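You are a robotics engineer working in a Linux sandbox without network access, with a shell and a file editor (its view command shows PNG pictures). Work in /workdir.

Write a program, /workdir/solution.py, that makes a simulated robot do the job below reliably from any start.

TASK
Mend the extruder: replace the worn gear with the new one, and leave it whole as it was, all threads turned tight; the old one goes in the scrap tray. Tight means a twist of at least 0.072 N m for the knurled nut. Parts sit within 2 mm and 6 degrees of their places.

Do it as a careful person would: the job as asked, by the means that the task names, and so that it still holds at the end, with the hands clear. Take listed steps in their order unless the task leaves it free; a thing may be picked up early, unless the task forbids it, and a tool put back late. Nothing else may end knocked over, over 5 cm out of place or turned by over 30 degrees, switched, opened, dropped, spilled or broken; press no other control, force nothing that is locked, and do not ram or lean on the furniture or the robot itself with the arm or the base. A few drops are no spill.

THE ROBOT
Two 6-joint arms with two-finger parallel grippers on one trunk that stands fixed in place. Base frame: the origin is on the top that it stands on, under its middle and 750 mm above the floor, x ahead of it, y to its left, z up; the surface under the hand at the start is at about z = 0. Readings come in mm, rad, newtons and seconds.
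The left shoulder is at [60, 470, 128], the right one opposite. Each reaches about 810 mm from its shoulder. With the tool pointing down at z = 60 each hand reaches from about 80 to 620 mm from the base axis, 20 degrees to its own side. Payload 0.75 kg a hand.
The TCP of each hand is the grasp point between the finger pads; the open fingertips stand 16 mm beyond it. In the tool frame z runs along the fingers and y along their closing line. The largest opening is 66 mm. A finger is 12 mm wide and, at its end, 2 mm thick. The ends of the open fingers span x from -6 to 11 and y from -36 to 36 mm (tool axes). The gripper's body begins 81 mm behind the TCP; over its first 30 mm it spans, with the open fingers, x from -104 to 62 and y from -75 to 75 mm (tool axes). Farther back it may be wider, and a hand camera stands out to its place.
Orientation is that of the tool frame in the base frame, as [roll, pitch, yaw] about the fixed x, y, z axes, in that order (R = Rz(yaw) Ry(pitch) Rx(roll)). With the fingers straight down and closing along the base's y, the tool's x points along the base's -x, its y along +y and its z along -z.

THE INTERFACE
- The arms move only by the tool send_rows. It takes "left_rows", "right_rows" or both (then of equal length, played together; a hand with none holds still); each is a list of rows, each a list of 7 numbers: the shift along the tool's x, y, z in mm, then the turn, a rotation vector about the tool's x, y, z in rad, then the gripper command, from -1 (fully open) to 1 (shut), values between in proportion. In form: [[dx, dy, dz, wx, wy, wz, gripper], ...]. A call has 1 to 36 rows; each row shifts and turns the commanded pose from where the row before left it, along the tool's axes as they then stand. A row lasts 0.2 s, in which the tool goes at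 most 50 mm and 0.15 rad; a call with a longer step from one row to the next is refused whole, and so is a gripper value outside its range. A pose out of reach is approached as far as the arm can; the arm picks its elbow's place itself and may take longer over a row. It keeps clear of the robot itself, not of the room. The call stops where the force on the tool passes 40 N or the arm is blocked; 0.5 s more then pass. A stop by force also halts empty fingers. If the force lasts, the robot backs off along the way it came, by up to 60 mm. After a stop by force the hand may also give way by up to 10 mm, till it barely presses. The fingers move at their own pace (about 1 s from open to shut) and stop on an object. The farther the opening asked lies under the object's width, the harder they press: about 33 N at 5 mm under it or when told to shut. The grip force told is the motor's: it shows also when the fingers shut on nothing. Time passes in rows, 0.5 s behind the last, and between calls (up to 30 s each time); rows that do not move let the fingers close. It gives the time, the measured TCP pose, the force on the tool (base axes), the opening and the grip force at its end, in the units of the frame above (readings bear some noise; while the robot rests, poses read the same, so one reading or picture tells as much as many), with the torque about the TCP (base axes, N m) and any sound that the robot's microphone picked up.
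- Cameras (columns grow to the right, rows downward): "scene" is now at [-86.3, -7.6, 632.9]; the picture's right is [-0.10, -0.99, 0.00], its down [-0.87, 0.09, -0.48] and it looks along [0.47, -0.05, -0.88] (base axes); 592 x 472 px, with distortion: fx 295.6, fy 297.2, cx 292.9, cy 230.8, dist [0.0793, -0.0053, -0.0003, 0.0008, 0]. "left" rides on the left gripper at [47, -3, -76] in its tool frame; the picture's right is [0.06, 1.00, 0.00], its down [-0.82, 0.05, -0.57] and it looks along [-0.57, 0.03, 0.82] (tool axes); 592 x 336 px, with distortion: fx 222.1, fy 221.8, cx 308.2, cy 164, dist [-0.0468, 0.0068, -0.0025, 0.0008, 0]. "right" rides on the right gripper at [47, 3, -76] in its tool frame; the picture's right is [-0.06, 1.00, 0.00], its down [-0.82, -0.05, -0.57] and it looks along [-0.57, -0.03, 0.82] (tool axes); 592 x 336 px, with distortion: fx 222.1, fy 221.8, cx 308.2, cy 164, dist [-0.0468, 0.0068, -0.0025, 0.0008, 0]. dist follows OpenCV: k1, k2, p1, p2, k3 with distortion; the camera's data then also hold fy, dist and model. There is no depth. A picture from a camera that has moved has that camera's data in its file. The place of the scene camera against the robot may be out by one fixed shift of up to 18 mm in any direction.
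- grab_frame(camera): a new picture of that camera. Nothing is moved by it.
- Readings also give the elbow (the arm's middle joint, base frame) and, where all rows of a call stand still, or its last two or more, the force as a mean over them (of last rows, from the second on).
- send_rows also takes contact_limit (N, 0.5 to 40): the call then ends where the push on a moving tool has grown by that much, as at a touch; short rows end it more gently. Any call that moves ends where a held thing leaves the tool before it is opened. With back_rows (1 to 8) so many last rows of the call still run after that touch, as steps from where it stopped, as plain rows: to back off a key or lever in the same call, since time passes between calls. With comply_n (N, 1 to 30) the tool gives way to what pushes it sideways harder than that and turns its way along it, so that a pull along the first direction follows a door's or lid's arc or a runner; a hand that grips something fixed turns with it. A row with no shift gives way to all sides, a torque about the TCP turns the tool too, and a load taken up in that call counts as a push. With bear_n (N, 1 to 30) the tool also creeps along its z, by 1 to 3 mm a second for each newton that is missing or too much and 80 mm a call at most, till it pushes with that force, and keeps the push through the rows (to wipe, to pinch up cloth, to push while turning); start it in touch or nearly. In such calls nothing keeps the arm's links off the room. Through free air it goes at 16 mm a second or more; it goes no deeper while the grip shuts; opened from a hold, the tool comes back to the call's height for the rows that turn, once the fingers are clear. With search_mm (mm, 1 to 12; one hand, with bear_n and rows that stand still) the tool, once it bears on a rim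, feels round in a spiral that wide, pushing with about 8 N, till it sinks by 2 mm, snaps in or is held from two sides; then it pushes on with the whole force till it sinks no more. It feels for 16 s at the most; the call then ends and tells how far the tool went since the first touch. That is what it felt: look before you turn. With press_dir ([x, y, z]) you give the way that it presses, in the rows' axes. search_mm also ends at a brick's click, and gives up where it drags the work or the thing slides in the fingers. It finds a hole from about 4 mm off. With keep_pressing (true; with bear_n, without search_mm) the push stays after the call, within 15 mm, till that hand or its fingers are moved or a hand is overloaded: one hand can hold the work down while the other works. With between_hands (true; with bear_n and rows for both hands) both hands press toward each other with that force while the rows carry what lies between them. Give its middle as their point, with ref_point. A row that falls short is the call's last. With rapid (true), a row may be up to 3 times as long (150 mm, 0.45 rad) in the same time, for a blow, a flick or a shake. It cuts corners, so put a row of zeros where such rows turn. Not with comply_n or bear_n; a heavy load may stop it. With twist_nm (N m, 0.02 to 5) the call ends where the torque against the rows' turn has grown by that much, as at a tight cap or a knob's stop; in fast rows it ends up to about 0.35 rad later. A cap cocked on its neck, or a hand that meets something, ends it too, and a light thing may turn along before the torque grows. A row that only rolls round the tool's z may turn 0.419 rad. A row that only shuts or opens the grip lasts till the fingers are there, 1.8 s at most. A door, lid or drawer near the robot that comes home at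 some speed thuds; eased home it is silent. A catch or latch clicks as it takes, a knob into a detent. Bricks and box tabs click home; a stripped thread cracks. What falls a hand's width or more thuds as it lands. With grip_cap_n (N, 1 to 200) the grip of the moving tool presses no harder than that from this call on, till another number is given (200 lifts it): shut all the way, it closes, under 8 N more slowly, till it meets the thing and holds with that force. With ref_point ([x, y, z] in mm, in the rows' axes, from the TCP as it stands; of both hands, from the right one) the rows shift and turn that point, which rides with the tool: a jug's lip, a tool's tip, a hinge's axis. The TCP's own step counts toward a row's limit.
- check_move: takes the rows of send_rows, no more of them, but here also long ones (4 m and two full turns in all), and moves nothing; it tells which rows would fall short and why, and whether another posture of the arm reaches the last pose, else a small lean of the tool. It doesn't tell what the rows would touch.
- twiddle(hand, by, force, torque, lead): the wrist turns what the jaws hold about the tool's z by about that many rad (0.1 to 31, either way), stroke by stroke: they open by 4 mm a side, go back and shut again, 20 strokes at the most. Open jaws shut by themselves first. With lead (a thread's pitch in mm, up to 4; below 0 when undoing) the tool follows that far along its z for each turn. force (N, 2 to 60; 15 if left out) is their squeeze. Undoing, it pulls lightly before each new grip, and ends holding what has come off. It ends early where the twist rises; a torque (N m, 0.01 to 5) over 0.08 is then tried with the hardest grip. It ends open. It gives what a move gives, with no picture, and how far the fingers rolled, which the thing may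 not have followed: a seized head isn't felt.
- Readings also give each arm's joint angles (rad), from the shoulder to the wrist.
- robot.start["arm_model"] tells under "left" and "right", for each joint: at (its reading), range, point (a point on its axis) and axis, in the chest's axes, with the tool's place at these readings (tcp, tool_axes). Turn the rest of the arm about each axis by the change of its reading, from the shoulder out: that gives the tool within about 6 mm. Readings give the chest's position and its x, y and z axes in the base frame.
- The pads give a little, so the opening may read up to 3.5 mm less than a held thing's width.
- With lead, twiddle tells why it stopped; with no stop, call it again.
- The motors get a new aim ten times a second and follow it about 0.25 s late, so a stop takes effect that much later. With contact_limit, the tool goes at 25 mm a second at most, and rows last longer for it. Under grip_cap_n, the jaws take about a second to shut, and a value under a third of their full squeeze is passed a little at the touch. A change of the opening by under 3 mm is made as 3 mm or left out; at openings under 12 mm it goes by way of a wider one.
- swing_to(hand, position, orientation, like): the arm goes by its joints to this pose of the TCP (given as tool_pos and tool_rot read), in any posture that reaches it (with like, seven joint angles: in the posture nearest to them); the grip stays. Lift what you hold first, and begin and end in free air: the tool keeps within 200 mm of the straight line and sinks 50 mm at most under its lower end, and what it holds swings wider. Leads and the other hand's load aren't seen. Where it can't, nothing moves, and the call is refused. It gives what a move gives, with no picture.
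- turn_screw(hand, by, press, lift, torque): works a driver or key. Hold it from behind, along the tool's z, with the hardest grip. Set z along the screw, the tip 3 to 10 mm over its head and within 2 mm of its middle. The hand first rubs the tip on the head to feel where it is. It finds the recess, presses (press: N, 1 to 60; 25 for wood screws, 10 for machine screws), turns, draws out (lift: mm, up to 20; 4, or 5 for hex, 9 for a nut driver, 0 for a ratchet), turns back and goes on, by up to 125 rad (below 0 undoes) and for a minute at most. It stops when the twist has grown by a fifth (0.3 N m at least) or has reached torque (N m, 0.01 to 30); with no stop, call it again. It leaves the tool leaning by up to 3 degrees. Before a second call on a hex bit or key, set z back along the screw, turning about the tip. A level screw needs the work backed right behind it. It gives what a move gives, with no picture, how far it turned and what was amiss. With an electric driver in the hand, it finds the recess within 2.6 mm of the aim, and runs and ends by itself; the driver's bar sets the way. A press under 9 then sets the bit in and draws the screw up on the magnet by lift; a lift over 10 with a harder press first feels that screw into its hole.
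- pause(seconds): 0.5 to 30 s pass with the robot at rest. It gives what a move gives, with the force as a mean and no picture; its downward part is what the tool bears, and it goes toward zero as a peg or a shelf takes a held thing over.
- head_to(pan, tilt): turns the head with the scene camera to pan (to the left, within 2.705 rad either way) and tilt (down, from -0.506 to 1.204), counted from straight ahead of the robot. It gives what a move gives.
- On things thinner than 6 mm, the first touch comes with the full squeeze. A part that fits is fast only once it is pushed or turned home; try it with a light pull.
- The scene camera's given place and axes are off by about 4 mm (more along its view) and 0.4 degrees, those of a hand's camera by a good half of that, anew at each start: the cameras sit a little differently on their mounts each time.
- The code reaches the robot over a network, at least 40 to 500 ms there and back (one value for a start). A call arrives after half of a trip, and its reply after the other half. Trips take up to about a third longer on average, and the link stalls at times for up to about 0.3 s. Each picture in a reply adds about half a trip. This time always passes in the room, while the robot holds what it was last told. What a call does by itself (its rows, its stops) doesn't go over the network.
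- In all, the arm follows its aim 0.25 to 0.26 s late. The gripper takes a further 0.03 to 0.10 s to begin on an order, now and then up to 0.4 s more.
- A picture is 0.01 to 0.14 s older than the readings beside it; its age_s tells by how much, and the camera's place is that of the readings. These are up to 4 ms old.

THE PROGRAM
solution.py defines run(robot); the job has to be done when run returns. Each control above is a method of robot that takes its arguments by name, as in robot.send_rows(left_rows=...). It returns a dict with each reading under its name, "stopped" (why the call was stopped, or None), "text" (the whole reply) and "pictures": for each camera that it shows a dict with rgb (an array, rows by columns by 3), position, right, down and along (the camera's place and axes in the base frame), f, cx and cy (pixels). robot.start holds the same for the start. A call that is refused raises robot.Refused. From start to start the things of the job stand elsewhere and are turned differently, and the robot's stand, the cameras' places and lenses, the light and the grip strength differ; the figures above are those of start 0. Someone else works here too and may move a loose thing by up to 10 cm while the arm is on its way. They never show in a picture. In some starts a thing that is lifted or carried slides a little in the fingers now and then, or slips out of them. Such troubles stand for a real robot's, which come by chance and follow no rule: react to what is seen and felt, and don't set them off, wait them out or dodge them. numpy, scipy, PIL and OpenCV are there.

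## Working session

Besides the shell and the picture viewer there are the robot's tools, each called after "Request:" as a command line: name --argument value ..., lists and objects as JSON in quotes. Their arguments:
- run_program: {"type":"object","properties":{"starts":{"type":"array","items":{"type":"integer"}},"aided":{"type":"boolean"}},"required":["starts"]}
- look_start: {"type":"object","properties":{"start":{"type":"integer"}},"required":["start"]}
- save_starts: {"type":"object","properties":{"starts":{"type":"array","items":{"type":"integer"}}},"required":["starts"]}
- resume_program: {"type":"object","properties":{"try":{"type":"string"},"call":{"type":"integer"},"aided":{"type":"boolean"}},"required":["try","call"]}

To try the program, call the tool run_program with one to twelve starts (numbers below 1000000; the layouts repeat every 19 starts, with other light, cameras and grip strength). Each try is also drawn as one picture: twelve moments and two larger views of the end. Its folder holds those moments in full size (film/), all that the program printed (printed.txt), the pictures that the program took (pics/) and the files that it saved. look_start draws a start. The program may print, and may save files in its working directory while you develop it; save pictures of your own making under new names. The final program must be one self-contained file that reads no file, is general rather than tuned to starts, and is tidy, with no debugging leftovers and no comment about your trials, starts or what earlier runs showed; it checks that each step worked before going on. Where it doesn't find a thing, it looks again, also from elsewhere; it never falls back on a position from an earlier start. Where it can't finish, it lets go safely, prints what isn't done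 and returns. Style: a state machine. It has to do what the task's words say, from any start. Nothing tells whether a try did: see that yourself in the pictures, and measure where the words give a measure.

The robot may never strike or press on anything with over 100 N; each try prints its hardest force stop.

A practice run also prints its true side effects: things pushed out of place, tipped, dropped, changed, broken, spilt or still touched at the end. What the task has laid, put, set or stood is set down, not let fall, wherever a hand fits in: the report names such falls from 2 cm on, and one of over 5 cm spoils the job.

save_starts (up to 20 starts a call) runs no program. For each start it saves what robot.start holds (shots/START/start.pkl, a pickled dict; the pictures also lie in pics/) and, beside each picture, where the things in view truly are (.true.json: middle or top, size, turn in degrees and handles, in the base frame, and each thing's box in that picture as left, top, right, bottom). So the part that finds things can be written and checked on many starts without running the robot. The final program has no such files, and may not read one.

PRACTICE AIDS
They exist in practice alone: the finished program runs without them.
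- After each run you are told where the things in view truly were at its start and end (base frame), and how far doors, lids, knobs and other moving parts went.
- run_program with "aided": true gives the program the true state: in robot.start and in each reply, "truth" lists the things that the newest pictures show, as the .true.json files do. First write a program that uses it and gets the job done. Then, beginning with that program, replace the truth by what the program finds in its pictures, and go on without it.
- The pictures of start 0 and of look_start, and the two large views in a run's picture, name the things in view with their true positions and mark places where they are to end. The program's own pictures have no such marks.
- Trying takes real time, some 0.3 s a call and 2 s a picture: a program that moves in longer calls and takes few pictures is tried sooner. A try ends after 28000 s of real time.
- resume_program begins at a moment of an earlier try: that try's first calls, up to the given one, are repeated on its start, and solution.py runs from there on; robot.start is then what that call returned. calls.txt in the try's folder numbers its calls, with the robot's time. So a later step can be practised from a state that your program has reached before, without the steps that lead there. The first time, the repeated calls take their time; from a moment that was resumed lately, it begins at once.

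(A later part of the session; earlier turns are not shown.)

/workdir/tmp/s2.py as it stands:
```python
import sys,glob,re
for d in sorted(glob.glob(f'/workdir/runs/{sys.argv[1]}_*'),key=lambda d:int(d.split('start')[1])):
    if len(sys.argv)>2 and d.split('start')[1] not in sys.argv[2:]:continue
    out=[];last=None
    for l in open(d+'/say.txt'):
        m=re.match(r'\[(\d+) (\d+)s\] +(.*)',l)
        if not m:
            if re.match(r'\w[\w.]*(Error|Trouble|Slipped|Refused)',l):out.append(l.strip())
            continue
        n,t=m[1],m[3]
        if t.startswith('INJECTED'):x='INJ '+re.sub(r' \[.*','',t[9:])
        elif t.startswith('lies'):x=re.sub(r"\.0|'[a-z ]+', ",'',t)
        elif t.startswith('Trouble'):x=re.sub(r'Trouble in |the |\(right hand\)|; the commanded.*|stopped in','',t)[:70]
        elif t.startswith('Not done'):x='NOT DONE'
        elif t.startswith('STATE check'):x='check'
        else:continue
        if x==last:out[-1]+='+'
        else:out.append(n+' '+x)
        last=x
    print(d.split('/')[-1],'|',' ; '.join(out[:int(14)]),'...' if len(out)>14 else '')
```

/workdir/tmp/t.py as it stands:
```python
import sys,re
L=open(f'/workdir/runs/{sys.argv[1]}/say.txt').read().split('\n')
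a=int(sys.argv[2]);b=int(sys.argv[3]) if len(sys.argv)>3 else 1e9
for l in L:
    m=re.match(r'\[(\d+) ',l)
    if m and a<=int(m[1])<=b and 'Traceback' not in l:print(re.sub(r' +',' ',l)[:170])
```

Request:
run_program --starts '[65,66,67,68,69,70,71,72,73,74,75,76]' --aided true

```text
start 65: the program ran to its end; ended at 1364 s after 883 calls; force stops 0; side effects: none; picture: runs/043_start65/film.png
truly, at the start (base frame, mm): extruder middle [197.0, -157.0, 46.0], turned -124.0 degrees; extruder cover middle [197.0, -157.0, 77.0], turned -124.0 degrees; new gear middle [228.0, 132.0, 13.0], turned -85.0 degrees; knurled nut middle [193.0, -135.0, 89.0], turned -124.0 degrees; knurled nut middle [201.0, -178.0, 89.0], turned -124.0 degrees; scrap top [199.0, 257.0, 4.0], turned -59.0 degrees; leaflet middle [376.0, -115.0, 169.0], turned -90.0 degrees; insert press knob middle [416.0, 130.0, 230.0], slid to -0.0 (shut 0.0, open 75.0); spares tray middle [233.0, 77.0, 5.0], turned -85.0 degrees; soldering iron middle [325.0, -340.0, 39.0], turned -90.0 degrees; soldering iron cord middle [306.0, -278.0, 6.0]; iron rest middle [300.0, -340.0, 24.0], turned -90.0 degrees; tip cleaner middle [440.0, -450.0, 20.0], turned -90.0 degrees; bench power supply output button middle [405.0, 298.0, 85.0], slid to -0.0 (shut 0.0, open 3.0); scrap tray middle [199.0, 257.0, 10.0], turned -59.0 degrees; test fan middle [319.0, 340.0, 42.0], turned to 0.0 degrees (shut 0.0, open 360.0)
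truly, at the end (base frame, mm): extruder middle [197.0, -167.0, 46.0], turned -136.0 degrees; extruder cover middle [197.0, -167.0, 77.0], turned -136.0 degrees; knurled nut middle [198.0, -145.0, 89.0], turned -127.0 degrees; knurled nut middle [197.0, -189.0, 89.0], turned 126.0 degrees; worn gear middle [200.0, 257.0, 13.0], turned -109.0 degrees; scrap top [199.0, 257.0, 4.0], turned -59.0 degrees; soldering iron middle [325.0, -340.0, 39.0], turned -90.0 degrees; battery cell middle [210.0, 390.0, 9.0], turned 0.0 degrees; test fan middle [319.0, 340.0, 42.0], turned to 0.0 degrees (shut 0.0, open 360.0); scrap tray middle [199.0, 257.0, 10.0], turned -59.0 degrees; battery cell middle [220.0, 425.0, 9.0], turned 0.0 degrees; iron rest middle [300.0, -340.0, 24.0], turned -90.0 degrees; soldering iron cord middle [306.0, -278.0, 6.0]; bench power supply volts dial middle [399.0, 372.0, 75.0], turned to 0.0 degrees (shut 0.0, open 180.0); bench power supply output button middle [405.0, 298.0, 85.0], slid to -0.0 (shut 0.0, open 3.0); pasted board middle [225.0, 500.0, 6.0], turned -86.0 degrees
truly, parts that move: insert press knob slides from 0 (shut) to 75 (open) mm: -0 at the start, -0 to -0 on the way, -0 at the end; bench power supply output button slides from 0 (shut) to 3 (open) mm: -0 at the start, -0 to -0 on the way, -0 at the end; test fan turns from 0 (shut) to 360 (open) degrees: 0 at the start, 0 to 0 on the way, 0 at the end; bench power supply volts dial turns from 0 (shut) to 180 (open) degrees: 0 at the start, 0 to 0 on the way, 0 at the end; bench power supply power switch turns from -7 (shut) to 7 (open) degrees: -7 at the start, -7 to -7 on the way, -7 at the end

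start 66: the program ran to its end; ended at 1668 s after 1007 calls; force stops 0; side effects: none; picture: runs/043_start66/film.png
truly, at the start (base frame, mm): extruder middle [83.0, -139.0, 46.0], turned -95.0 degrees; extruder cover middle [83.0, -139.0, 77.0], turned -95.0 degrees; new gear middle [202.0, 48.0, 13.0], turned -92.0 degrees; knurled nut middle [69.0, -123.0, 89.0], turned -95.0 degrees; knurled nut middle [97.0, -156.0, 89.0], turned -95.0 degrees; scrap top [221.0, 174.0, 4.0], turned -69.0 degrees; cell charger test button middle [330.0, 440.0, 25.0], slid to -0.0 (shut 0.0, open 3.0); cell charger middle [400.0, 440.0, 17.0], turned -90.0 degrees; bench power supply volts dial middle [399.0, 272.0, 75.0], turned to 0.0 degrees (shut 0.0, open 180.0); reflow hot plate start button middle [252.0, 575.0, 28.0], slid to -0.0 (shut 0.0, open 3.0); bench power supply power switch middle [403.0, 290.0, 28.0], turned to -7.0 degrees (shut -7.0, open 7.0); rough bracket middle [220.0, 520.0, 21.0], turned -90.0 degrees; pasted board middle [225.0, 400.0, 6.0], turned -86.0 degrees; leaflet middle [376.0, -215.0, 169.0], turned -90.0 degrees; test fan middle [319.0, 240.0, 42.0], turned to 0.0 degrees (shut 0.0, open 360.0); soldering iron middle [325.0, -440.0, 39.0], turned -90.0 degrees
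truly, at the end (base frame, mm): extruder middle [85.0, -144.0, 46.0], turned -113.0 degrees; extruder cover middle [86.0, -145.0, 77.0], turned -112.0 degrees; new gear middle [85.0, -144.0, 63.0], turned -62.0 degrees; knurled nut middle [77.0, -124.0, 89.0], turned -168.0 degrees; knurled nut middle [94.0, -165.0, 89.0], turned -101.0 degrees; worn gear middle [221.0, 174.0, 13.0], turned 11.0 degrees; scrap top [222.0, 173.0, 4.0], turned -69.0 degrees; battery cell middle [220.0, 325.0, 9.0], turned 0.0 degrees; battery cell middle [210.0, 290.0, 9.0], turned 0.0 degrees; pasted board middle [225.0, 400.0, 6.0], turned -86.0 degrees; soldering iron middle [325.0, -440.0, 39.0], turned -90.0 degrees; leaflet middle [376.0, -215.0, 169.0], turned -90.0 degrees; soldering iron cord middle [306.0, -378.0, 6.0]; test fan middle [319.0, 240.0, 42.0], turned to 0.0 degrees (shut 0.0, open 360.0); iron rest middle [300.0, -440.0, 24.0], turned -90.0 degrees; cell charger test button middle [330.0, 440.0, 25.0], slid to -0.0 (shut 0.0, open 3.0)
truly, parts that move: cell charger test button slides from 0 (shut) to 3 (open) mm: -0 at the start, -0 to -0 on the way, -0 at the end; bench power supply volts dial turns from 0 (shut) to 180 (open) degrees: 0 at the start, 0 to 0 on the way, 0 at the end; reflow hot plate start button slides from 0 (shut) to 3 (open) mm: -0 at the start, -0 to -0 on the way, -0 at the end; bench power supply power switch turns from -7 (shut) to 7 (open) degrees: -7 at the start, -7 to -7 on the way, -7 at the end; test fan turns from 0 (shut) to 360 (open) degrees: 0 at the start, 0 to 0 on the way, 0 at the end; bench power supply output button slides from 0 (shut) to 3 (open) mm: -0 at the start, -0 to -0 on the way, -0 at the end; insert press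 knob slides from 0 (shut) to 75 (open) mm: -0 at the start, -0 to -0 on the way, -0 at the end

start 67: the program ran to its end; ended at 1352 s after 819 calls; force stops 0; side effects: none; picture: runs/043_start67/film.png
truly, at the start (base frame, mm): extruder middle [201.0, -214.0, 46.0], turned -81.0 degrees; extruder cover middle [201.0, -214.0, 77.0], turned -81.0 degrees; new gear middle [211.0, 63.0, 13.0], turned -79.0 degrees; knurled nut middle [183.0, -201.0, 89.0], turned -81.0 degrees; knurled nut middle [219.0, -227.0, 89.0], turned -81.0 degrees; scrap top [210.0, 229.0, 4.0], turned -98.0 degrees; cell charger test button middle [330.0, 490.0, 25.0], slid to -0.0 (shut 0.0, open 3.0); cell charger middle [400.0, 490.0, 17.0], turned -90.0 degrees; bench power supply volts dial middle [399.0, 322.0, 75.0], turned to 0.0 degrees (shut 0.0, open 180.0); bench power supply power switch middle [403.0, 340.0, 28.0], turned to -7.0 degrees (shut -7.0, open 7.0); bench power supply output button middle [405.0, 248.0, 85.0], slid to -0.0 (shut 0.0, open 3.0); test fan middle [319.0, 290.0, 42.0], turned to 0.0 degrees (shut 0.0, open 360.0); pasted board middle [225.0, 450.0, 6.0], turned -86.0 degrees; reflow hot plate start button middle [252.0, 625.0, 28.0], slid to -0.0 (shut 0.0, open 3.0); battery cell middle [220.0, 375.0, 9.0], turned 0.0 degrees; rough bracket middle [220.0, 570.0, 21.0], turned -90.0 degrees
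truly, at the end (base frame, mm): extruder middle [205.0, -224.0, 46.0], turned -107.0 degrees; extruder cover middle [205.0, -224.0, 77.0], turned -108.0 degrees; knurled nut middle [195.0, -205.0, 89.0], turned 47.0 degrees; knurled nut middle [215.0, -244.0, 89.0], turned -115.0 degrees; worn gear middle [211.0, 227.0, 13.0], turned 176.0 degrees; scrap top [210.0, 229.0, 4.0], turned -98.0 degrees; soldering iron middle [325.0, -390.0, 39.0], turned -90.0 degrees; battery cell middle [210.0, 340.0, 9.0], turned 0.0 degrees; battery cell middle [220.0, 375.0, 9.0], turned 0.0 degrees; test fan middle [319.0, 290.0, 42.0], turned to 0.0 degrees (shut 0.0, open 360.0); soldering iron cord middle [306.0, -328.0, 6.0]; iron rest middle [300.0, -390.0, 24.0], turned -90.0 degrees; scrap tray middle [210.0, 229.0, 10.0], turned -98.0 degrees; pasted board middle [225.0, 450.0, 6.0], turned -86.0 degrees; leaflet middle [376.0, -165.0, 169.0], turned -90.0 degrees; bench power supply volts dial middle [399.0, 322.0, 75.0], turned to 0.0 degrees (shut 0.0, open 180.0)
truly, parts that move: cell charger test button slides from 0 (shut) to 3 (open) mm: -0 at the start, -0 to -0 on the way, -0 at the end; bench power supply volts dial turns from 0 (shut) to 180 (open) degrees: 0 at the start, 0 to 0 on the way, 0 at the end; bench power supply power switch turns from -7 (shut) to 7 (open) degrees: -7 at the start, -7 to -7 on the way, -7 at the end; bench power supply output button slides from 0 (shut) to 3 (open) mm: -0 at the start, -0 to -0 on the way, -0 at the end; test fan turns from 0 (shut) to 360 (open) degrees: 0 at the start, 0 to 0 on the way, 0 at the end; reflow hot plate start button slides from 0 (shut) to 3 (open) mm: -0 at the start, -0 to -0 on the way, -0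 at the end; insert press knob slides from 0 (shut) to 75 (open) mm: -0 at the start, -0 to -0 on the way, -0 at the end

start 68: the program ran to its end; ended at 1615 s after 1061 calls; force stops 1, the hardest at 48 N; side effects: none; picture: runs/043_start68/film.png
truly, at the start (base frame, mm): extruder middle [149.0, -182.0, 46.0], turned -64.0 degrees; extruder cover middle [149.0, -182.0, 77.0], turned -64.0 degrees; new gear middle [221.0, 47.0, 13.0], turned -88.0 degrees; knurled nut middle [128.0, -175.0, 89.0], turned -64.0 degrees; knurled nut middle [170.0, -189.0, 89.0], turned -64.0 degrees; scrap top [187.0, 200.0, 4.0], turned -100.0 degrees; leaflet middle [376.0, -215.0, 169.0], turned -90.0 degrees; soldering iron middle [325.0, -440.0, 39.0], turned -90.0 degrees; cell charger test button middle [330.0, 440.0, 25.0], slid to -0.0 (shut 0.0, open 3.0); cell charger middle [400.0, 440.0, 17.0], turned -90.0 degrees; soldering iron cord middle [306.0, -378.0, 6.0]; iron rest middle [300.0, -440.0, 24.0], turned -90.0 degrees; bench power supply volts dial middle [399.0, 272.0, 75.0], turned to 0.0 degrees (shut 0.0, open 180.0); reflow hot plate start button middle [252.0, 575.0, 28.0], slid to -0.0 (shut 0.0, open 3.0); bench power supply power switch middle [403.0, 290.0, 28.0], turned to -7.0 degrees (shut -7.0, open 7.0); rough bracket middle [220.0, 520.0, 21.0], turned -90.0 degrees
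truly, at the end (base frame, mm): extruder middle [141.0, -180.0, 46.0], turned -71.0 degrees; extruder cover middle [141.0, -180.0, 77.0], turned -70.0 degrees; knurled nut middle [122.0, -170.0, 89.0], turned 26.0 degrees; knurled nut middle [161.0, -189.0, 89.0], turned -14.0 degrees; worn gear middle [187.0, 201.0, 13.0], turned -145.0 degrees; scrap top [187.0, 200.0, 4.0], turned -100.0 degrees; battery cell middle [220.0, 325.0, 9.0], turned 0.0 degrees; battery cell middle [210.0, 290.0, 9.0], turned 0.0 degrees; pasted board middle [225.0, 400.0, 6.0], turned -86.0 degrees; soldering iron middle [325.0, -440.0, 39.0], turned -90.0 degrees; leaflet middle [376.0, -215.0, 169.0], turned -90.0 degrees; soldering iron cord middle [306.0, -378.0, 6.0]; test fan middle [319.0, 240.0, 42.0], turned to 0.0 degrees (shut 0.0, open 360.0); scrap tray middle [187.0, 200.0, 10.0], turned -100.0 degrees; iron rest middle [300.0, -440.0, 24.0], turned -90.0 degrees; cell charger test button middle [330.0, 440.0, 25.0], slid to -0.0 (shut 0.0, open 3.0)
truly, parts that move: cell charger test button slides from 0 (shut) to 3 (open) mm: -0 at the start, -0 to -0 on the way, -0 at the end; bench power supply volts dial turns from 0 (shut) to 180 (open) degrees: 0 at the start, 0 to 0 on the way, 0 at the end; reflow hot plate start button slides from 0 (shut) to 3 (open) mm: -0 at the start, -0 to -0 on the way, -0 at the end; bench power supply power switch turns from -7 (shut) to 7 (open) degrees: -7 at the start, -7 to -7 on the way, -7 at the end; test fan turns from 0 (shut) to 360 (open) degrees: 0 at the start, 0 to 0 on the way, 0 at the end; bench power supply output button slides from 0 (shut) to 3 (open) mm: -0 at the start, -0 to -0 on the way, -0 at the end; insert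 press knob slides from 0 (shut) to 75 (open) mm: -0 at the start, -0 to -0 on the way, -0 at the end

start 69: the program ran to its end; ended at 1286 s after 835 calls; force stops 0; side effects: none; picture: runs/043_start69/film.png
truly, at the start (base frame, mm): extruder middle [213.0, -246.0, 46.0], turned -101.0 degrees; extruder cover middle [213.0, -246.0, 77.0], turned -101.0 degrees; new gear middle [227.0, 34.0, 13.0], turned -120.0 degrees; knurled nut middle [201.0, -228.0, 89.0], turned -101.0 degrees; knurled nut middle [225.0, -264.0, 89.0], turned -101.0 degrees; scrap top [204.0, 192.0, 4.0], turned -59.0 degrees; leaflet middle [376.0, -215.0, 169.0], turned -90.0 degrees; soldering iron middle [325.0, -440.0, 39.0], turned -90.0 degrees; cell charger test button middle [330.0, 440.0, 25.0], slid to -0.0 (shut 0.0, open 3.0); cell charger middle [400.0, 440.0, 17.0], turned -90.0 degrees; bench power supply volts dial middle [399.0, 272.0, 75.0], turned to 0.0 degrees (shut 0.0, open 180.0); soldering iron cord middle [306.0, -378.0, 6.0]; iron rest middle [300.0, -440.0, 24.0], turned -90.0 degrees; reflow hot plate start button middle [252.0, 575.0, 28.0], slid to -0.0 (shut 0.0, open 3.0); bench power supply power switch middle [403.0, 290.0, 28.0], turned to -7.0 degrees (shut -7.0, open 7.0); rough bracket middle [220.0, 520.0, 21.0], turned -90.0 degrees
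truly, at the end (base frame, mm): extruder middle [209.0, -253.0, 46.0], turned -100.0 degrees; extruder cover middle [209.0, -253.0, 77.0], turned -100.0 degrees; knurled nut middle [197.0, -235.0, 89.0], turned -3.0 degrees; knurled nut middle [222.0, -271.0, 89.0], turned -128.0 degrees; worn gear middle [203.0, 192.0, 13.0], turned -155.0 degrees; scrap top [204.0, 192.0, 4.0], turned -59.0 degrees; battery cell middle [220.0, 325.0, 9.0], turned 0.0 degrees; battery cell middle [210.0, 290.0, 9.0], turned 0.0 degrees; pasted board middle [225.0, 400.0, 6.0], turned -86.0 degrees; soldering iron middle [325.0, -440.0, 39.0], turned -90.0 degrees; leaflet middle [376.0, -215.0, 169.0], turned -90.0 degrees; soldering iron cord middle [306.0, -378.0, 6.0]; test fan middle [319.0, 240.0, 42.0], turned to 0.0 degrees (shut 0.0, open 360.0); iron rest middle [300.0, -440.0, 24.0], turned -90.0 degrees; scrap tray middle [204.0, 192.0, 10.0], turned -59.0 degrees; cell charger test button middle [330.0, 440.0, 25.0], slid to -0.0 (shut 0.0, open 3.0)
truly, parts that move: cell charger test button slides from 0 (shut) to 3 (open) mm: -0 at the start, -0 to -0 on the way, -0 at the end; bench power supply volts dial turns from 0 (shut) to 180 (open) degrees: 0 at the start, 0 to 0 on the way, 0 at the end; reflow hot plate start button slides from 0 (shut) to 3 (open) mm: -0 at the start, -0 to -0 on the way, -0 at the end; bench power supply power switch turns from -7 (shut) to 7 (open) degrees: -7 at the start, -7 to -7 on the way, -7 at the end; test fan turns from 0 (shut) to 360 (open) degrees: 0 at the start, 0 to 0 on the way, 0 at the end; bench power supply output button slides from 0 (shut) to 3 (open) mm: -0 at the start, -0 to -0 on the way, -0 at the end; insert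 press knob slides from 0 (shut) to 75 (open) mm: -0 at the start, -0 to -0 on the way, -0 at the end

start 70: the program ran to its end; ended at 1357 s after 864 calls; force stops 0; side effects: none; picture: runs/043_start70/film.png
truly, at the start (base frame, mm): extruder middle [73.0, -197.0, 46.0], turned -86.0 degrees; extruder cover middle [73.0, -197.0, 77.0], turned -86.0 degrees; new gear middle [209.0, 26.0, 13.0], turned -98.0 degrees; knurled nut middle [56.0, -183.0, 89.0], turned -86.0 degrees; knurled nut middle [89.0, -212.0, 89.0], turned -86.0 degrees; scrap top [236.0, 191.0, 4.0], turned -101.0 degrees; cell charger test button middle [330.0, 440.0, 25.0], slid to -0.0 (shut 0.0, open 3.0); cell charger middle [400.0, 440.0, 17.0], turned -90.0 degrees; bench power supply volts dial middle [399.0, 272.0, 75.0], turned to 0.0 degrees (shut 0.0, open 180.0); reflow hot plate start button middle [252.0, 575.0, 28.0], slid to -0.0 (shut 0.0, open 3.0); bench power supply power switch middle [403.0, 290.0, 28.0], turned to -7.0 degrees (shut -7.0, open 7.0); rough bracket middle [220.0, 520.0, 21.0], turned -90.0 degrees; pasted board middle [225.0, 400.0, 6.0], turned -86.0 degrees; soldering iron middle [325.0, -440.0, 39.0], turned -90.0 degrees; test fan middle [319.0, 240.0, 42.0], turned to 0.0 degrees (shut 0.0, open 360.0); soldering station power switch middle [457.0, -422.0, 68.0], turned to -7.0 degrees (shut -7.0, open 7.0)
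truly, at the end (base frame, mm): extruder middle [79.0, -197.0, 46.0], turned -98.0 degrees; extruder cover middle [79.0, -197.0, 77.0], turned -98.0 degrees; knurled nut middle [66.0, -179.0, 89.0], turned -143.0 degrees; knurled nut middle [92.0, -214.0, 89.0], turned -170.0 degrees; worn gear middle [225.0, 205.0, 13.0], turned 60.0 degrees; scrap top [236.0, 190.0, 4.0], turned -101.0 degrees; battery cell middle [220.0, 325.0, 9.0], turned 0.0 degrees; battery cell middle [210.0, 290.0, 9.0], turned 0.0 degrees; pasted board middle [225.0, 400.0, 6.0], turned -86.0 degrees; soldering iron middle [325.0, -440.0, 39.0], turned -90.0 degrees; leaflet middle [376.0, -215.0, 169.0], turned -90.0 degrees; soldering iron cord middle [306.0, -378.0, 6.0]; test fan middle [319.0, 240.0, 42.0], turned to 0.0 degrees (shut 0.0, open 360.0); iron rest middle [300.0, -440.0, 24.0], turned -90.0 degrees; cell charger test button middle [330.0, 440.0, 25.0], slid to -0.0 (shut 0.0, open 3.0); scrap tray middle [236.0, 190.0, 10.0], turned -101.0 degrees
truly, parts that move: cell charger test button slides from 0 (shut) to 3 (open) mm: -0 at the start, -0 to -0 on the way, -0 at the end; bench power supply volts dial turns from 0 (shut) to 180 (open) degrees: 0 at the start, 0 to 0 on the way, 0 at the end; reflow hot plate start button slides from 0 (shut) to 3 (open) mm: -0 at the start, -0 to -0 on the way, -0 at the end; bench power supply power switch turns from -7 (shut) to 7 (open) degrees: -7 at the start, -7 to -7 on the way, -7 at the end; test fan turns from 0 (shut) to 360 (open) degrees: 0 at the start, 0 to 0 on the way, 0 at the end; soldering station power switch turns from -7 (shut) to 7 (open) degrees: -7 at the start, -7 to -7 on the way, -7 at the end; bench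 power supply output button slides from 0 (shut) to 3 (open) mm: -0 at the start, -0 to -0 on the way, -0 at the end; insert press knob slides from 0 (shut) to 75 (open) mm: -0 at the start, -0 to -0 on the way, -0 at the end

start 71: the program ran to its end; ended at 1499 s after 869 calls; force stops 0; side effects: none; picture: runs/043_start71/film.png
truly, at the start (base frame, mm): extruder middle [160.0, -192.0, 46.0], turned -142.0 degrees; extruder cover middle [160.0, -192.0, 77.0], turned -142.0 degrees; new gear middle [198.0, 60.0, 13.0], turned -90.0 degrees; knurled nut middle [162.0, -170.0, 89.0], turned -142.0 degrees; knurled nut middle [157.0, -214.0, 89.0], turned -142.0 degrees; scrap top [202.0, 206.0, 4.0], turned -103.0 degrees; cell charger test button middle [330.0, 440.0, 25.0], slid to -0.0 (shut 0.0, open 3.0); cell charger middle [400.0, 440.0, 17.0], turned -90.0 degrees; bench power supply volts dial middle [399.0, 272.0, 75.0], turned to 0.0 degrees (shut 0.0, open 180.0); reflow hot plate start button middle [252.0, 575.0, 28.0], slid to -0.0 (shut 0.0, open 3.0); leaflet middle [376.0, -215.0, 169.0], turned -90.0 degrees; bench power supply power switch middle [403.0, 290.0, 28.0], turned to -7.0 degrees (shut -7.0, open 7.0); rough bracket middle [220.0, 520.0, 21.0], turned -90.0 degrees; pasted board middle [225.0, 400.0, 6.0], turned -86.0 degrees; test fan middle [319.0, 240.0, 42.0], turned to 0.0 degrees (shut 0.0, open 360.0); bench power supply output button middle [405.0, 198.0, 85.0], slid to -0.0 (shut 0.0, open 3.0)
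truly, at the end (base frame, mm): extruder middle [160.0, -195.0, 46.0], turned -147.0 degrees; extruder cover middle [160.0, -195.0, 77.0], turned -147.0 degrees; knurled nut middle [164.0, -173.0, 89.0], turned -111.0 degrees; knurled nut middle [155.0, -216.0, 89.0], turned 140.0 degrees; worn gear middle [203.0, 206.0, 13.0], turned -139.0 degrees; scrap top [203.0, 206.0, 4.0], turned -103.0 degrees; battery cell middle [220.0, 325.0, 9.0], turned 0.0 degrees; battery cell middle [210.0, 290.0, 9.0], turned 0.0 degrees; pasted board middle [225.0, 400.0, 6.0], turned -86.0 degrees; soldering iron middle [325.0, -440.0, 39.0], turned -90.0 degrees; leaflet middle [376.0, -215.0, 169.0], turned -90.0 degrees; test fan middle [319.0, 240.0, 42.0], turned to 0.0 degrees (shut 0.0, open 360.0); soldering iron cord middle [306.0, -378.0, 6.0]; scrap tray middle [203.0, 206.0, 10.0], turned -103.0 degrees; iron rest middle [300.0, -440.0, 24.0], turned -90.0 degrees; cell charger test button middle [330.0, 440.0, 25.0], slid to -0.0 (shut 0.0, open 3.0)
truly, parts that move: cell charger test button slides from 0 (shut) to 3 (open) mm: -0 at the start, -0 to -0 on the way, -0 at the end; bench power supply volts dial turns from 0 (shut) to 180 (open) degrees: 0 at the start, 0 to 0 on the way, 0 at the end; reflow hot plate start button slides from 0 (shut) to 3 (open) mm: -0 at the start, -0 to -0 on the way, -0 at the end; bench power supply power switch turns from -7 (shut) to 7 (open) degrees: -7 at the start, -7 to -7 on the way, -7 at the end; test fan turns from 0 (shut) to 360 (open) degrees: 0 at the start, 0 to 0 on the way, 0 at the end; bench power supply output button slides from 0 (shut) to 3 (open) mm: -0 at the start, -0 to -0 on the way, -0 at the end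; insert press knob slides from 0 (shut) to 75 (open) mm: -0 at the start, -0 to -0 on the way, -0 at the end

start 72: the program ran to its end; ended at 1361 s after 941 calls; force stops 0; side effects: none; picture: runs/043_start72/film.png
truly, at the start (base frame, mm): extruder middle [235.0, -186.0, 46.0], turned -93.0 degrees; extruder cover middle [235.0, -186.0, 77.0], turned -93.0 degrees; new gear middle [223.0, 41.0, 13.0], turned -91.0 degrees; knurled nut middle [221.0, -170.0, 89.0], turned -93.0 degrees; knurled nut middle [250.0, -203.0, 89.0], turned -93.0 degrees; scrap top [195.0, 192.0, 4.0], turned -88.0 degrees; leaflet middle [376.0, -215.0, 169.0], turned -90.0 degrees; soldering iron middle [325.0, -440.0, 39.0], turned -90.0 degrees; cell charger test button middle [330.0, 440.0, 25.0], slid to -0.0 (shut 0.0, open 3.0); cell charger middle [400.0, 440.0, 17.0], turned -90.0 degrees; bench power supply volts dial middle [399.0, 272.0, 75.0], turned to 0.0 degrees (shut 0.0, open 180.0); soldering iron cord middle [306.0, -378.0, 6.0]; iron rest middle [300.0, -440.0, 24.0], turned -90.0 degrees; reflow hot plate start button middle [252.0, 575.0, 28.0], slid to -0.0 (shut 0.0, open 3.0); bench power supply power switch middle [403.0, 290.0, 28.0], turned to -7.0 degrees (shut -7.0, open 7.0); tip cleaner middle [440.0, -550.0, 20.0], turned -90.0 degrees
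truly, at the end (base frame, mm): extruder middle [234.0, -187.0, 46.0], turned -99.0 degrees; extruder cover middle [234.0, -187.0, 77.0], turned -98.0 degrees; knurled nut middle [221.0, -169.0, 89.0], turned 51.0 degrees; knurled nut middle [247.0, -205.0, 89.0], turned -63.0 degrees; worn gear middle [196.0, 190.0, 13.0], turned 125.0 degrees; scrap top [195.0, 192.0, 4.0], turned -88.0 degrees; battery cell middle [220.0, 325.0, 9.0], turned 0.0 degrees; battery cell middle [210.0, 290.0, 9.0], turned 0.0 degrees; soldering iron middle [325.0, -440.0, 39.0], turned -90.0 degrees; pasted board middle [225.0, 400.0, 6.0], turned -86.0 degrees; leaflet middle [376.0, -215.0, 169.0], turned -90.0 degrees; soldering iron cord middle [306.0, -378.0, 6.0]; test fan middle [319.0, 240.0, 42.0], turned to 0.0 degrees (shut 0.0, open 360.0); iron rest middle [300.0, -440.0, 24.0], turned -90.0 degrees; scrap tray middle [195.0, 192.0, 10.0], turned -88.0 degrees; cell charger test button middle [330.0, 440.0, 25.0], slid to -0.0 (shut 0.0, open 3.0)
truly, parts that move: cell charger test button slides from 0 (shut) to 3 (open) mm: -0 at the start, -0 to -0 on the way, -0 at the end; bench power supply volts dial turns from 0 (shut) to 180 (open) degrees: 0 at the start, 0 to 0 on the way, 0 at the end; reflow hot plate start button slides from 0 (shut) to 3 (open) mm: -0 at the start, -0 to -0 on the way, -0 at the end; bench power supply power switch turns from -7 (shut) to 7 (open) degrees: -7 at the start, -7 to -7 on the way, -7 at the end; test fan turns from 0 (shut) to 360 (open) degrees: 0 at the start, 0 to 0 on the way, 0 at the end; bench power supply output button slides from 0 (shut) to 3 (open) mm: -0 at the start, -0 to -0 on the way, -0 at the end; insert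 press knob slides from 0 (shut) to 75 (open) mm: -0 at the start, -0 to -0 on the way, -0 at the end

start 73: the program ran to its end; ended at 1365 s after 954 calls; force stops 0; side effects: none; picture: runs/043_start73/film.png
truly, at the start (base frame, mm): extruder middle [190.0, -201.0, 46.0], turned -139.0 degrees; extruder cover middle [190.0, -201.0, 77.0], turned -139.0 degrees; new gear middle [227.0, 46.0, 13.0], turned -86.0 degrees; knurled nut middle [191.0, -179.0, 89.0], turned -139.0 degrees; knurled nut middle [188.0, -223.0, 89.0], turned -139.0 degrees; scrap top [207.0, 175.0, 4.0], turned -79.0 degrees; leaflet middle [376.0, -215.0, 169.0], turned -90.0 degrees; soldering iron middle [325.0, -440.0, 39.0], turned -90.0 degrees; cell charger test button middle [330.0, 440.0, 25.0], slid to -0.0 (shut 0.0, open 3.0); cell charger middle [400.0, 440.0, 17.0], turned -90.0 degrees; bench power supply volts dial middle [399.0, 272.0, 75.0], turned to 0.0 degrees (shut 0.0, open 180.0); soldering iron cord middle [306.0, -378.0, 6.0]; iron rest middle [300.0, -440.0, 24.0], turned -90.0 degrees; reflow hot plate start button middle [252.0, 575.0, 28.0], slid to -0.0 (shut 0.0, open 3.0); bench power supply power switch middle [403.0, 290.0, 28.0], turned to -7.0 degrees (shut -7.0, open 7.0); rough bracket middle [220.0, 520.0, 21.0], turned -90.0 degrees
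truly, at the end (base frame, mm): extruder middle [186.0, -206.0, 46.0], turned -148.0 degrees; extruder cover middle [186.0, -206.0, 78.0], turned -148.0 degrees; knurled nut middle [191.0, -184.0, 89.0], turned -36.0 degrees; knurled nut middle [181.0, -227.0, 89.0], turned -92.0 degrees; worn gear middle [208.0, 173.0, 13.0], turned -149.0 degrees; scrap top [207.0, 175.0, 4.0], turned -79.0 degrees; battery cell middle [220.0, 325.0, 9.0], turned 0.0 degrees; battery cell middle [210.0, 290.0, 9.0], turned 0.0 degrees; soldering iron middle [325.0, -440.0, 39.0], turned -90.0 degrees; pasted board middle [225.0, 400.0, 6.0], turned -86.0 degrees; leaflet middle [376.0, -216.0, 169.0], turned -89.0 degrees; soldering iron cord middle [306.0, -378.0, 6.0]; test fan middle [319.0, 240.0, 42.0], turned to 0.0 degrees (shut 0.0, open 360.0); iron rest middle [300.0, -440.0, 24.0], turned -90.0 degrees; bench power supply volts dial middle [399.0, 272.0, 75.0], turned to 0.0 degrees (shut 0.0, open 180.0); cell charger test button middle [330.0, 440.0, 25.0], slid to -0.0 (shut 0.0, open 3.0)
truly, parts that move: cell charger test button slides from 0 (shut) to 3 (open) mm: -0 at the start, -0 to -0 on the way, -0 at the end; bench power supply volts dial turns from 0 (shut) to 180 (open) degrees: 0 at the start, 0 to 0 on the way, 0 at the end; reflow hot plate start button slides from 0 (shut) to 3 (open) mm: -0 at the start, -0 to -0 on the way, -0 at the end; bench power supply power switch turns from -7 (shut) to 7 (open) degrees: -7 at the start, -7 to -7 on the way, -7 at the end; test fan turns from 0 (shut) to 360 (open) degrees: 0 at the start, 0 to 0 on the way, 0 at the end; bench power supply output button slides from 0 (shut) to 3 (open) mm: -0 at the start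, -0 to -0 on the way, -0 at the end; insert press knob slides from 0 (shut) to 75 (open) mm: -0 at the start, -0 to -0 on the way, -0 at the end

start 74: the program ran to its end; ended at 1193 s after 847 calls; force stops 0; side effects: none; picture: runs/043_start74/film.png
truly, at the start (base frame, mm): extruder middle [129.0, -244.0, 46.0], turned -142.0 degrees; extruder cover middle [129.0, -244.0, 77.0], turned -142.0 degrees; new gear middle [210.0, -11.0, 13.0], turned -88.0 degrees; knurled nut middle [132.0, -222.0, 89.0], turned -142.0 degrees; knurled nut middle [126.0, -266.0, 89.0], turned -142.0 degrees; scrap top [226.0, 137.0, 4.0], turned -107.0 degrees; cell charger test button middle [330.0, 390.0, 25.0], slid to -0.0 (shut 0.0, open 3.0); cell charger middle [400.0, 390.0, 17.0], turned -90.0 degrees; reflow hot plate start button middle [252.0, 525.0, 28.0], slid to -0.0 (shut 0.0, open 3.0); leaflet middle [376.0, -265.0, 169.0], turned -90.0 degrees; rough bracket middle [220.0, 470.0, 21.0], turned -90.0 degrees; bench power supply volts dial middle [399.0, 222.0, 75.0], turned to 0.0 degrees (shut 0.0, open 180.0); pasted board middle [225.0, 350.0, 6.0], turned -86.0 degrees; bench power supply power switch middle [403.0, 240.0, 28.0], turned to -7.0 degrees (shut -7.0, open 7.0); soldering iron middle [325.0, -490.0, 39.0], turned -90.0 degrees; battery cell middle [220.0, 275.0, 9.0], turned 0.0 degrees
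truly, at the end (base frame, mm): extruder middle [131.0, -248.0, 46.0], turned -151.0 degrees; extruder cover middle [131.0, -248.0, 77.0], turned -151.0 degrees; knurled nut middle [137.0, -227.0, 89.0], turned -163.0 degrees; knurled nut middle [125.0, -269.0, 89.0], turned 129.0 degrees; worn gear middle [226.0, 138.0, 13.0], turned 94.0 degrees; scrap top [226.0, 137.0, 4.0], turned -107.0 degrees; leaflet middle [376.0, -265.0, 169.0], turned -90.0 degrees; battery cell middle [220.0, 275.0, 9.0], turned 0.0 degrees; pasted board middle [225.0, 350.0, 6.0], turned -86.0 degrees; battery cell middle [210.0, 240.0, 9.0], turned 0.0 degrees; cell charger test button middle [330.0, 390.0, 25.0], slid to -0.0 (shut 0.0, open 3.0); soldering iron cord middle [306.0, -428.0, 6.0]; soldering iron middle [325.0, -490.0, 39.0], turned -90.0 degrees; rough bracket middle [220.0, 470.0, 21.0], turned -90.0 degrees; test fan middle [319.0, 190.0, 42.0], turned to 0.0 degrees (shut 0.0, open 360.0); iron rest middle [300.0, -490.0, 24.0], turned -90.0 degrees
truly, parts that move: cell charger test button slides from 0 (shut) to 3 (open) mm: -0 at the start, -0 to -0 on the way, -0 at the end; reflow hot plate start button slides from 0 (shut) to 3 (open) mm: -0 at the start, -0 to -0 on the way, -0 at the end; bench power supply volts dial turns from 0 (shut) to 180 (open) degrees: 0 at the start, 0 to 0 on the way, 0 at the end; bench power supply power switch turns from -7 (shut) to 7 (open) degrees: -7 at the start, -7 to -7 on the way, -7 at the end; test fan turns from 0 (shut) to 360 (open) degrees: 0 at the start, 0 to 0 on the way, 0 at the end; bench power supply output button slides from 0 (shut) to 3 (open) mm: -0 at the start, -0 to -0 on the way, -0 at the end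; insert press knob slides from 0 (shut) to 75 (open) mm: -0 at the start, -0 to -0 on the way, -0 at the end; heat insert press power switch turns from -7 (shut) to 7 (open) degrees: -7 at the start, -7 to -7 on the way, -7 at the end

start 75: the program ran to its end; ended at 1172 s after 815 calls; force stops 0; side effects: none; picture: runs/043_start75/film.png
truly, at the start (base frame, mm): extruder middle [130.0, -176.0, 46.0], turned -102.0 degrees; extruder cover middle [130.0, -176.0, 77.0], turned -102.0 degrees; new gear middle [203.0, 55.0, 13.0], turned -94.0 degrees; knurled nut middle [118.0, -158.0, 89.0], turned -102.0 degrees; knurled nut middle [142.0, -195.0, 89.0], turned -102.0 degrees; scrap top [198.0, 183.0, 4.0], turned -72.0 degrees; cell charger test button middle [330.0, 440.0, 25.0], slid to -0.0 (shut 0.0, open 3.0); cell charger middle [400.0, 440.0, 17.0], turned -90.0 degrees; bench power supply volts dial middle [399.0, 272.0, 75.0], turned to 0.0 degrees (shut 0.0, open 180.0); bench power supply power switch middle [403.0, 290.0, 28.0], turned to -7.0 degrees (shut -7.0, open 7.0); rough bracket middle [220.0, 520.0, 21.0], turned -90.0 degrees; pasted board middle [225.0, 400.0, 6.0], turned -86.0 degrees; soldering iron middle [325.0, -440.0, 39.0], turned -90.0 degrees; leaflet middle [376.0, -215.0, 169.0], turned -90.0 degrees; test fan middle [319.0, 240.0, 42.0], turned to 0.0 degrees (shut 0.0, open 360.0); bench power supply output button middle [405.0, 198.0, 85.0], slid to -0.0 (shut 0.0, open 3.0)
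truly, at the end (base frame, mm): extruder middle [128.0, -177.0, 46.0], turned -116.0 degrees; extruder cover middle [128.0, -177.0, 77.0], turned -115.0 degrees; knurled nut middle [121.0, -156.0, 89.0], turned 42.0 degrees; knurled nut middle [135.0, -197.0, 89.0], turned -91.0 degrees; worn gear middle [198.0, 184.0, 13.0], turned -132.0 degrees; scrap top [198.0, 183.0, 4.0], turned -72.0 degrees; battery cell middle [220.0, 325.0, 9.0], turned 0.0 degrees; battery cell middle [210.0, 290.0, 9.0], turned 0.0 degrees; soldering iron middle [325.0, -440.0, 39.0], turned -90.0 degrees; pasted board middle [225.0, 400.0, 6.0], turned -86.0 degrees; leaflet middle [376.0, -215.0, 169.0], turned -90.0 degrees; test fan middle [319.0, 240.0, 42.0], turned to 0.0 degrees (shut 0.0, open 360.0); soldering iron cord middle [306.0, -378.0, 6.0]; iron rest middle [300.0, -440.0, 24.0], turned -90.0 degrees; cell charger test button middle [330.0, 440.0, 25.0], slid to -0.0 (shut 0.0, open 3.0); scrap tray middle [198.0, 183.0, 10.0], turned -72.0 degrees
truly, parts that move: cell charger test button slides from 0 (shut) to 3 (open) mm: -0 at the start, -0 to -0 on the way, -0 at the end; bench power supply volts dial turns from 0 (shut) to 180 (open) degrees: 0 at the start, 0 to 0 on the way, 0 at the end; bench power supply power switch turns from -7 (shut) to 7 (open) degrees: -7 at the start, -7 to -7 on the way, -7 at the end; test fan turns from 0 (shut) to 360 (open) degrees: 0 at the start, 0 to 0 on the way, 0 at the end; bench power supply output button slides from 0 (shut) to 3 (open) mm: -0 at the start, -0 to -0 on the way, -0 at the end; insert press knob slides from 0 (shut) to 75 (open) mm: -0 at the start, -0 to -0 on the way, -0 at the end

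start 76: the program ran to its end; ended at 1196 s after 821 calls; force stops 0; side effects: none; picture: runs/043_start76/film.png
truly, at the start (base frame, mm): extruder middle [163.0, -225.0, 46.0], turned -91.0 degrees; extruder cover middle [163.0, -225.0, 77.0], turned -91.0 degrees; new gear middle [226.0, 12.0, 13.0], turned -88.0 degrees; knurled nut middle [148.0, -209.0, 89.0], turned -91.0 degrees; knurled nut middle [178.0, -240.0, 89.0], turned -91.0 degrees; scrap top [205.0, 134.0, 4.0], turned -99.0 degrees; leaflet middle [376.0, -265.0, 169.0], turned -90.0 degrees; soldering iron middle [325.0, -490.0, 39.0], turned -90.0 degrees; cell charger test button middle [330.0, 390.0, 25.0], slid to -0.0 (shut 0.0, open 3.0); cell charger middle [400.0, 390.0, 17.0], turned -90.0 degrees; soldering iron cord middle [306.0, -428.0, 6.0]; iron rest middle [300.0, -490.0, 24.0], turned -90.0 degrees; reflow hot plate start button middle [252.0, 525.0, 28.0], slid to -0.0 (shut 0.0, open 3.0); rough bracket middle [220.0, 470.0, 21.0], turned -90.0 degrees; bench power supply volts dial middle [399.0, 222.0, 75.0], turned to 0.0 degrees (shut 0.0, open 180.0); bench power supply power switch middle [403.0, 240.0, 28.0], turned to -7.0 degrees (shut -7.0, open 7.0)
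truly, at the end (base frame, mm): extruder middle [167.0, -225.0, 46.0], turned -90.0 degrees; extruder cover middle [167.0, -225.0, 78.0], turned -88.0 degrees; knurled nut middle [151.0, -210.0, 89.0], turned 50.0 degrees; knurled nut middle [182.0, -241.0, 89.0], turned -40.0 degrees; worn gear middle [203.0, 133.0, 13.0], turned 27.0 degrees; scrap top [205.0, 134.0, 4.0], turned -99.0 degrees; pasted board middle [225.0, 350.0, 6.0], turned -86.0 degrees; battery cell middle [220.0, 275.0, 9.0], turned 0.0 degrees; leaflet middle [376.0, -265.0, 169.0], turned -90.0 degrees; battery cell middle [210.0, 240.0, 9.0], turned 0.0 degrees; cell charger test button middle [330.0, 390.0, 25.0], slid to -0.0 (shut 0.0, open 3.0); rough bracket middle [220.0, 470.0, 21.0], turned -90.0 degrees; soldering iron cord middle [306.0, -428.0, 6.0]; soldering iron middle [325.0, -490.0, 39.0], turned -90.0 degrees; test fan middle [319.0, 190.0, 42.0], turned to 0.0 degrees (shut 0.0, open 360.0); reflow hot plate start button middle [252.0, 525.0, 28.0], slid to -0.0 (shut 0.0, open 3.0)
truly, parts that move: cell charger test button slides from 0 (shut) to 3 (open) mm: -0 at the start, -0 to -0 on the way, -0 at the end; reflow hot plate start button slides from 0 (shut) to 3 (open) mm: -0 at the start, -0 to -0 on the way, -0 at the end; bench power supply volts dial turns from 0 (shut) to 180 (open) degrees: 0 at the start, 0 to 0 on the way, 0 at the end; bench power supply power switch turns from -7 (shut) to 7 (open) degrees: -7 at the start, -7 to -7 on the way, -7 at the end; test fan turns from 0 (shut) to 360 (open) degrees: 0 at the start, 0 to 0 on the way, 0 at the end; bench power supply output button slides from 0 (shut) to 3 (open) mm: -0 at the start, -0 to -0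 on the way, -0 at the end; insert press knob slides from 0 (shut) to 75 (open) mm: -0 at the start, -0 to -0 on the way, -0 at the end; heat insert press power switch turns from -7 (shut) to 7 (open) degrees: -7 at the start, -7 to -7 on the way, -7 at the end
```

```bash
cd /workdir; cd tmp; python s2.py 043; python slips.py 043
```

```text
043_start65 | 169 take_off_nut: knurled nut has slipped out ; 867 check 
043_start66 | 991 check 
043_start67 | 803 check 
043_start68 | 493 press_gear: right arm was stopped:  row 3 : force on tool passed its l ; 696 search: new gear is nowhere to be seen ; 1045 check 
043_start69 | 819 check 
043_start70 | 848 check 
043_start71 | 554 fit_nut: knurled nut is not where it was ; 853 check 
043_start72 | 925 check 
043_start73 | 938 check 
043_start74 | 831 check 
043_start75 | 799 check 
043_start76 | 805 check 
043_start65 take_off_nut: the knurled nut has slipped out
    165 260.6 1 r [ 197. -180.  114.] 16.4 knurled [202.0, -178.0, 101.0] 0 
    166 261.5 1 r [ 198. -179.  116.] 16.4 knurled [202.0, -178.0, 102.0] 0 
    167 262.6 2 r [ 197. -180.  135.] 16.4 knurled [201.0, -179.0, 121.0] 0 
    168 266.5 16 r [ 104. -213.   71.] 0.0 knurled [127.0, -208.0, 7.0] 0 stopped in row 13
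    169 268.2 0 r [ 104. -212.   71.] 0.0 knurled [127.0, -208.0, 7.0] 0 
```

```bash
cd /workdir/tmp; python t.py 043_start68 470 540 | cut -c1-210 | head -70; grep -E "STATE" ../runs/043_start68/say.txt | cut -c1-50 | tr '\n' ' ' | sed "s/\[('ex[^[]*//g" | cut -c1-1500
```

```text
[470 688s] glide -6 True lag [0.11 0.12 0.35] z 113.2 Fz [1.3, 2.3]
[474 692s] glide -34.3 False lag [2.32 3.22 4.09] z 109.3 Fz [3.9, 5.4, 6.2, 8.9]
[475 693s] load [ 0 0 -10] at [ 145.78 -171.48 109.33] F [-0.4 0.5 8.4]
[476 694s] load [ 0 0 -13] at [ 145.78 -171.49 109.23] F [-0.9 0.3 10.3]
[477 696s] load [ 0 0 -16] at [ 147.35 -169.34 113.32] F [ 3.6 2.2 17.2]
[478 696s] load [ 0 0 -19] at [ 144.67 -175.76 100.6 ] F [0.8 0.6 1.7]
[479 697s] load [ 0 0 -22] at [ 144.18 -178.08 98.46] F [-0.3 0. 0.9]
[480 698s] load [ 0 0 -25] at [ 143.98 -179.09 96.12] F [0.5 0.8 1.7]
[481 699s] load [ 0 0 -28] at [ 143.48 -180.51 93.87] F [0.3 1.1 1. ]
[482 700s] load [ 0 0 -31] at [ 143.09 -181.63 92.21] F [ 1.5 -0.4 1.4]
[483 700s] load [ 0 0 -34] at [ 142.58 -182.94 90.84] F [0.3 0.6 1. ]
[484 701s] load [ 0 0 -37] at [ 142.59 -183.24 90.05] F [1.1 1.3 8. ]
[485 702s] load [ 0 0 -40] at [ 142.56 -183.36 89.95] F [0.6 1.1 8.7]
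[486 703s] load [ 0 0 -43] at [ 142.47 -183.25 89.85] F [-0.1 2.6 10.2]
[487 704s] load [ 0 0 -46] at [ 142.56 -183.35 89.74] F [ 0.3 0.4 14.1]
[488 705s] load [ 0 0 -49] at [ 142.46 -183.25 89.64] F [ 0.3 1.8 16.6]
[489 706s] load [ 0 0 -52] at [ 142.46 -183.25 89.64] F [ 0.8 3.4 18.5]
[490 706s] load [ 0 0 -55] at [ 142.46 -183.25 89.54] F [ 1.9 4.7 20. ]
[491 707s] HEARD snap
[491 707s] load [ 0 0 -58] at [ 142.36 -182.76 88.85] F [ 0.7 4.8 24.4]
[492 708s] STOPPED stopped in row 3 (right hand): the force on the tool passed its limit at 48 N (the readings are from after the stop); the commanded pose is now the mea
[493 710s] Trouble in press_gear: the right arm was stopped: stopped in row 3 (right hand): the force on the tool passed its limit at 48 N (the readings are from after th
[493 710s] STATE recover [('extruder', [149.0, -176.0, 46.0], -136.0, 0), ('extruder cover', [58.0, -271.0, 5.0], 136.0, 0), ('new gear', [149.0, -176.0, 63.0], -134.0, 0
[494 711s] load [0. 0. 0.] at [ 142.64 -182.76 89.23] F [-1.1 -1.3 -0.3]
[498 715s] load [0. 0. 0.] at [184.7 334.79 203.81] F [-0.5 -0.3 -2.1]
[502 718s] glance v53 True 0.66 [ 144.24 -178.57 0.48] -135.9
[506 723s] glance v54 True 0.67 [ 144.04 -178.16 0.58] -135.9
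[509 729s] find v55 0.6 at [ 144.22 -178.62 0.09] -135.9 moved [ 0.2 -0.3 0.09]
[509 729s] glance v55 True 0.6 [ 144.23 -178.47 0.09] -135.9
[512 738s] find v56 0.61 at [ 143.28 -178.25 0.39] -135.7 moved [-0.77 0.21 0.39]
[512 738s] glance v56 True 0.61 [ 143.45 -178.26 0.39] -135.7
[512 738s] lift new gear None [(0.56, array([-0.05, -0.01, 0.17]))]
[512 738s] STATE search [('extruder', [149.0, -176.0, 46.0], -136.0, 0), ('extruder cover', [58.0, -271.0, 5.0], 136.0, 0), ('new gear', [149.0, -176.0, 63.0], -134.0, 0)
[516 746s] glance v57 True 0.91 [ 144.05 -178.02 0.56] -135.9
[519 751s] glance v58 True 0.87 [ 144.1 -178.41 0.22] -135.7
[522 760s] glance v59 True 0.89 [ 143.59 -178.18 0.78] -135.9
[522 760s] lift new gear None [(0.56, array([ 0.01, 0.05, -0.07]))]
[526 768s] places [[207, -183], [222, 48], [143, -178], [72, -184], [135, -248], [151, -107], [214, -172], [281, 209], [207, -183], [222, 48], [190, -150], [90, -150]]
[529 772s] recognise ['v60'] new gear None
[533 780s] recognise ['v61'] new gear None
[537 787s] recognise ['v62'] new gear (array([ 147.13, -174.62, 63.62]), array([ 0.88, -0.48, -0. ]), [np.float64(0.75)])
[0 0s] STATE stand_clear [] [4 10s] STATE locate [149.0, -182.0, [6 10s] STATE measure [149.0, -182.0 [30 43s] STATE measure_tray [149.0,  [56 77s] STATE search [149.0, -182.0 [66 91s] STATE take_off_nut [149.0,  [162 239s] STATE take_off_nut [150.0 [266 400s] STATE take_off_cover [149 [304 457s] STATE take_off_gear [149. [392 574s] STATE scrap_gear [149.0,  [422 621s] STATE fit_gear [149.0, -1 [461 678s] STATE press_gear [149.0,  [493 710s] STATE recover [149.0, -17 [512 738s] STATE search [149.0, -176 [696 1068s] STATE recover [149.0, -1 [704 1081s] STATE search [149.0, -17 [711 1091s] STATE press_gear [149.0, [732 1120s] STATE fit_cover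 [139.0,  [784 1196s] STATE fit_nut [140.0, -1 [823 1251s] STATE screw_down [140.0, [912 1391s] STATE fit_nut [143.0, -1 [950 1451s] STATE screw_down [143.0, [1045 1594s] STATE check [141.0, -18 
```

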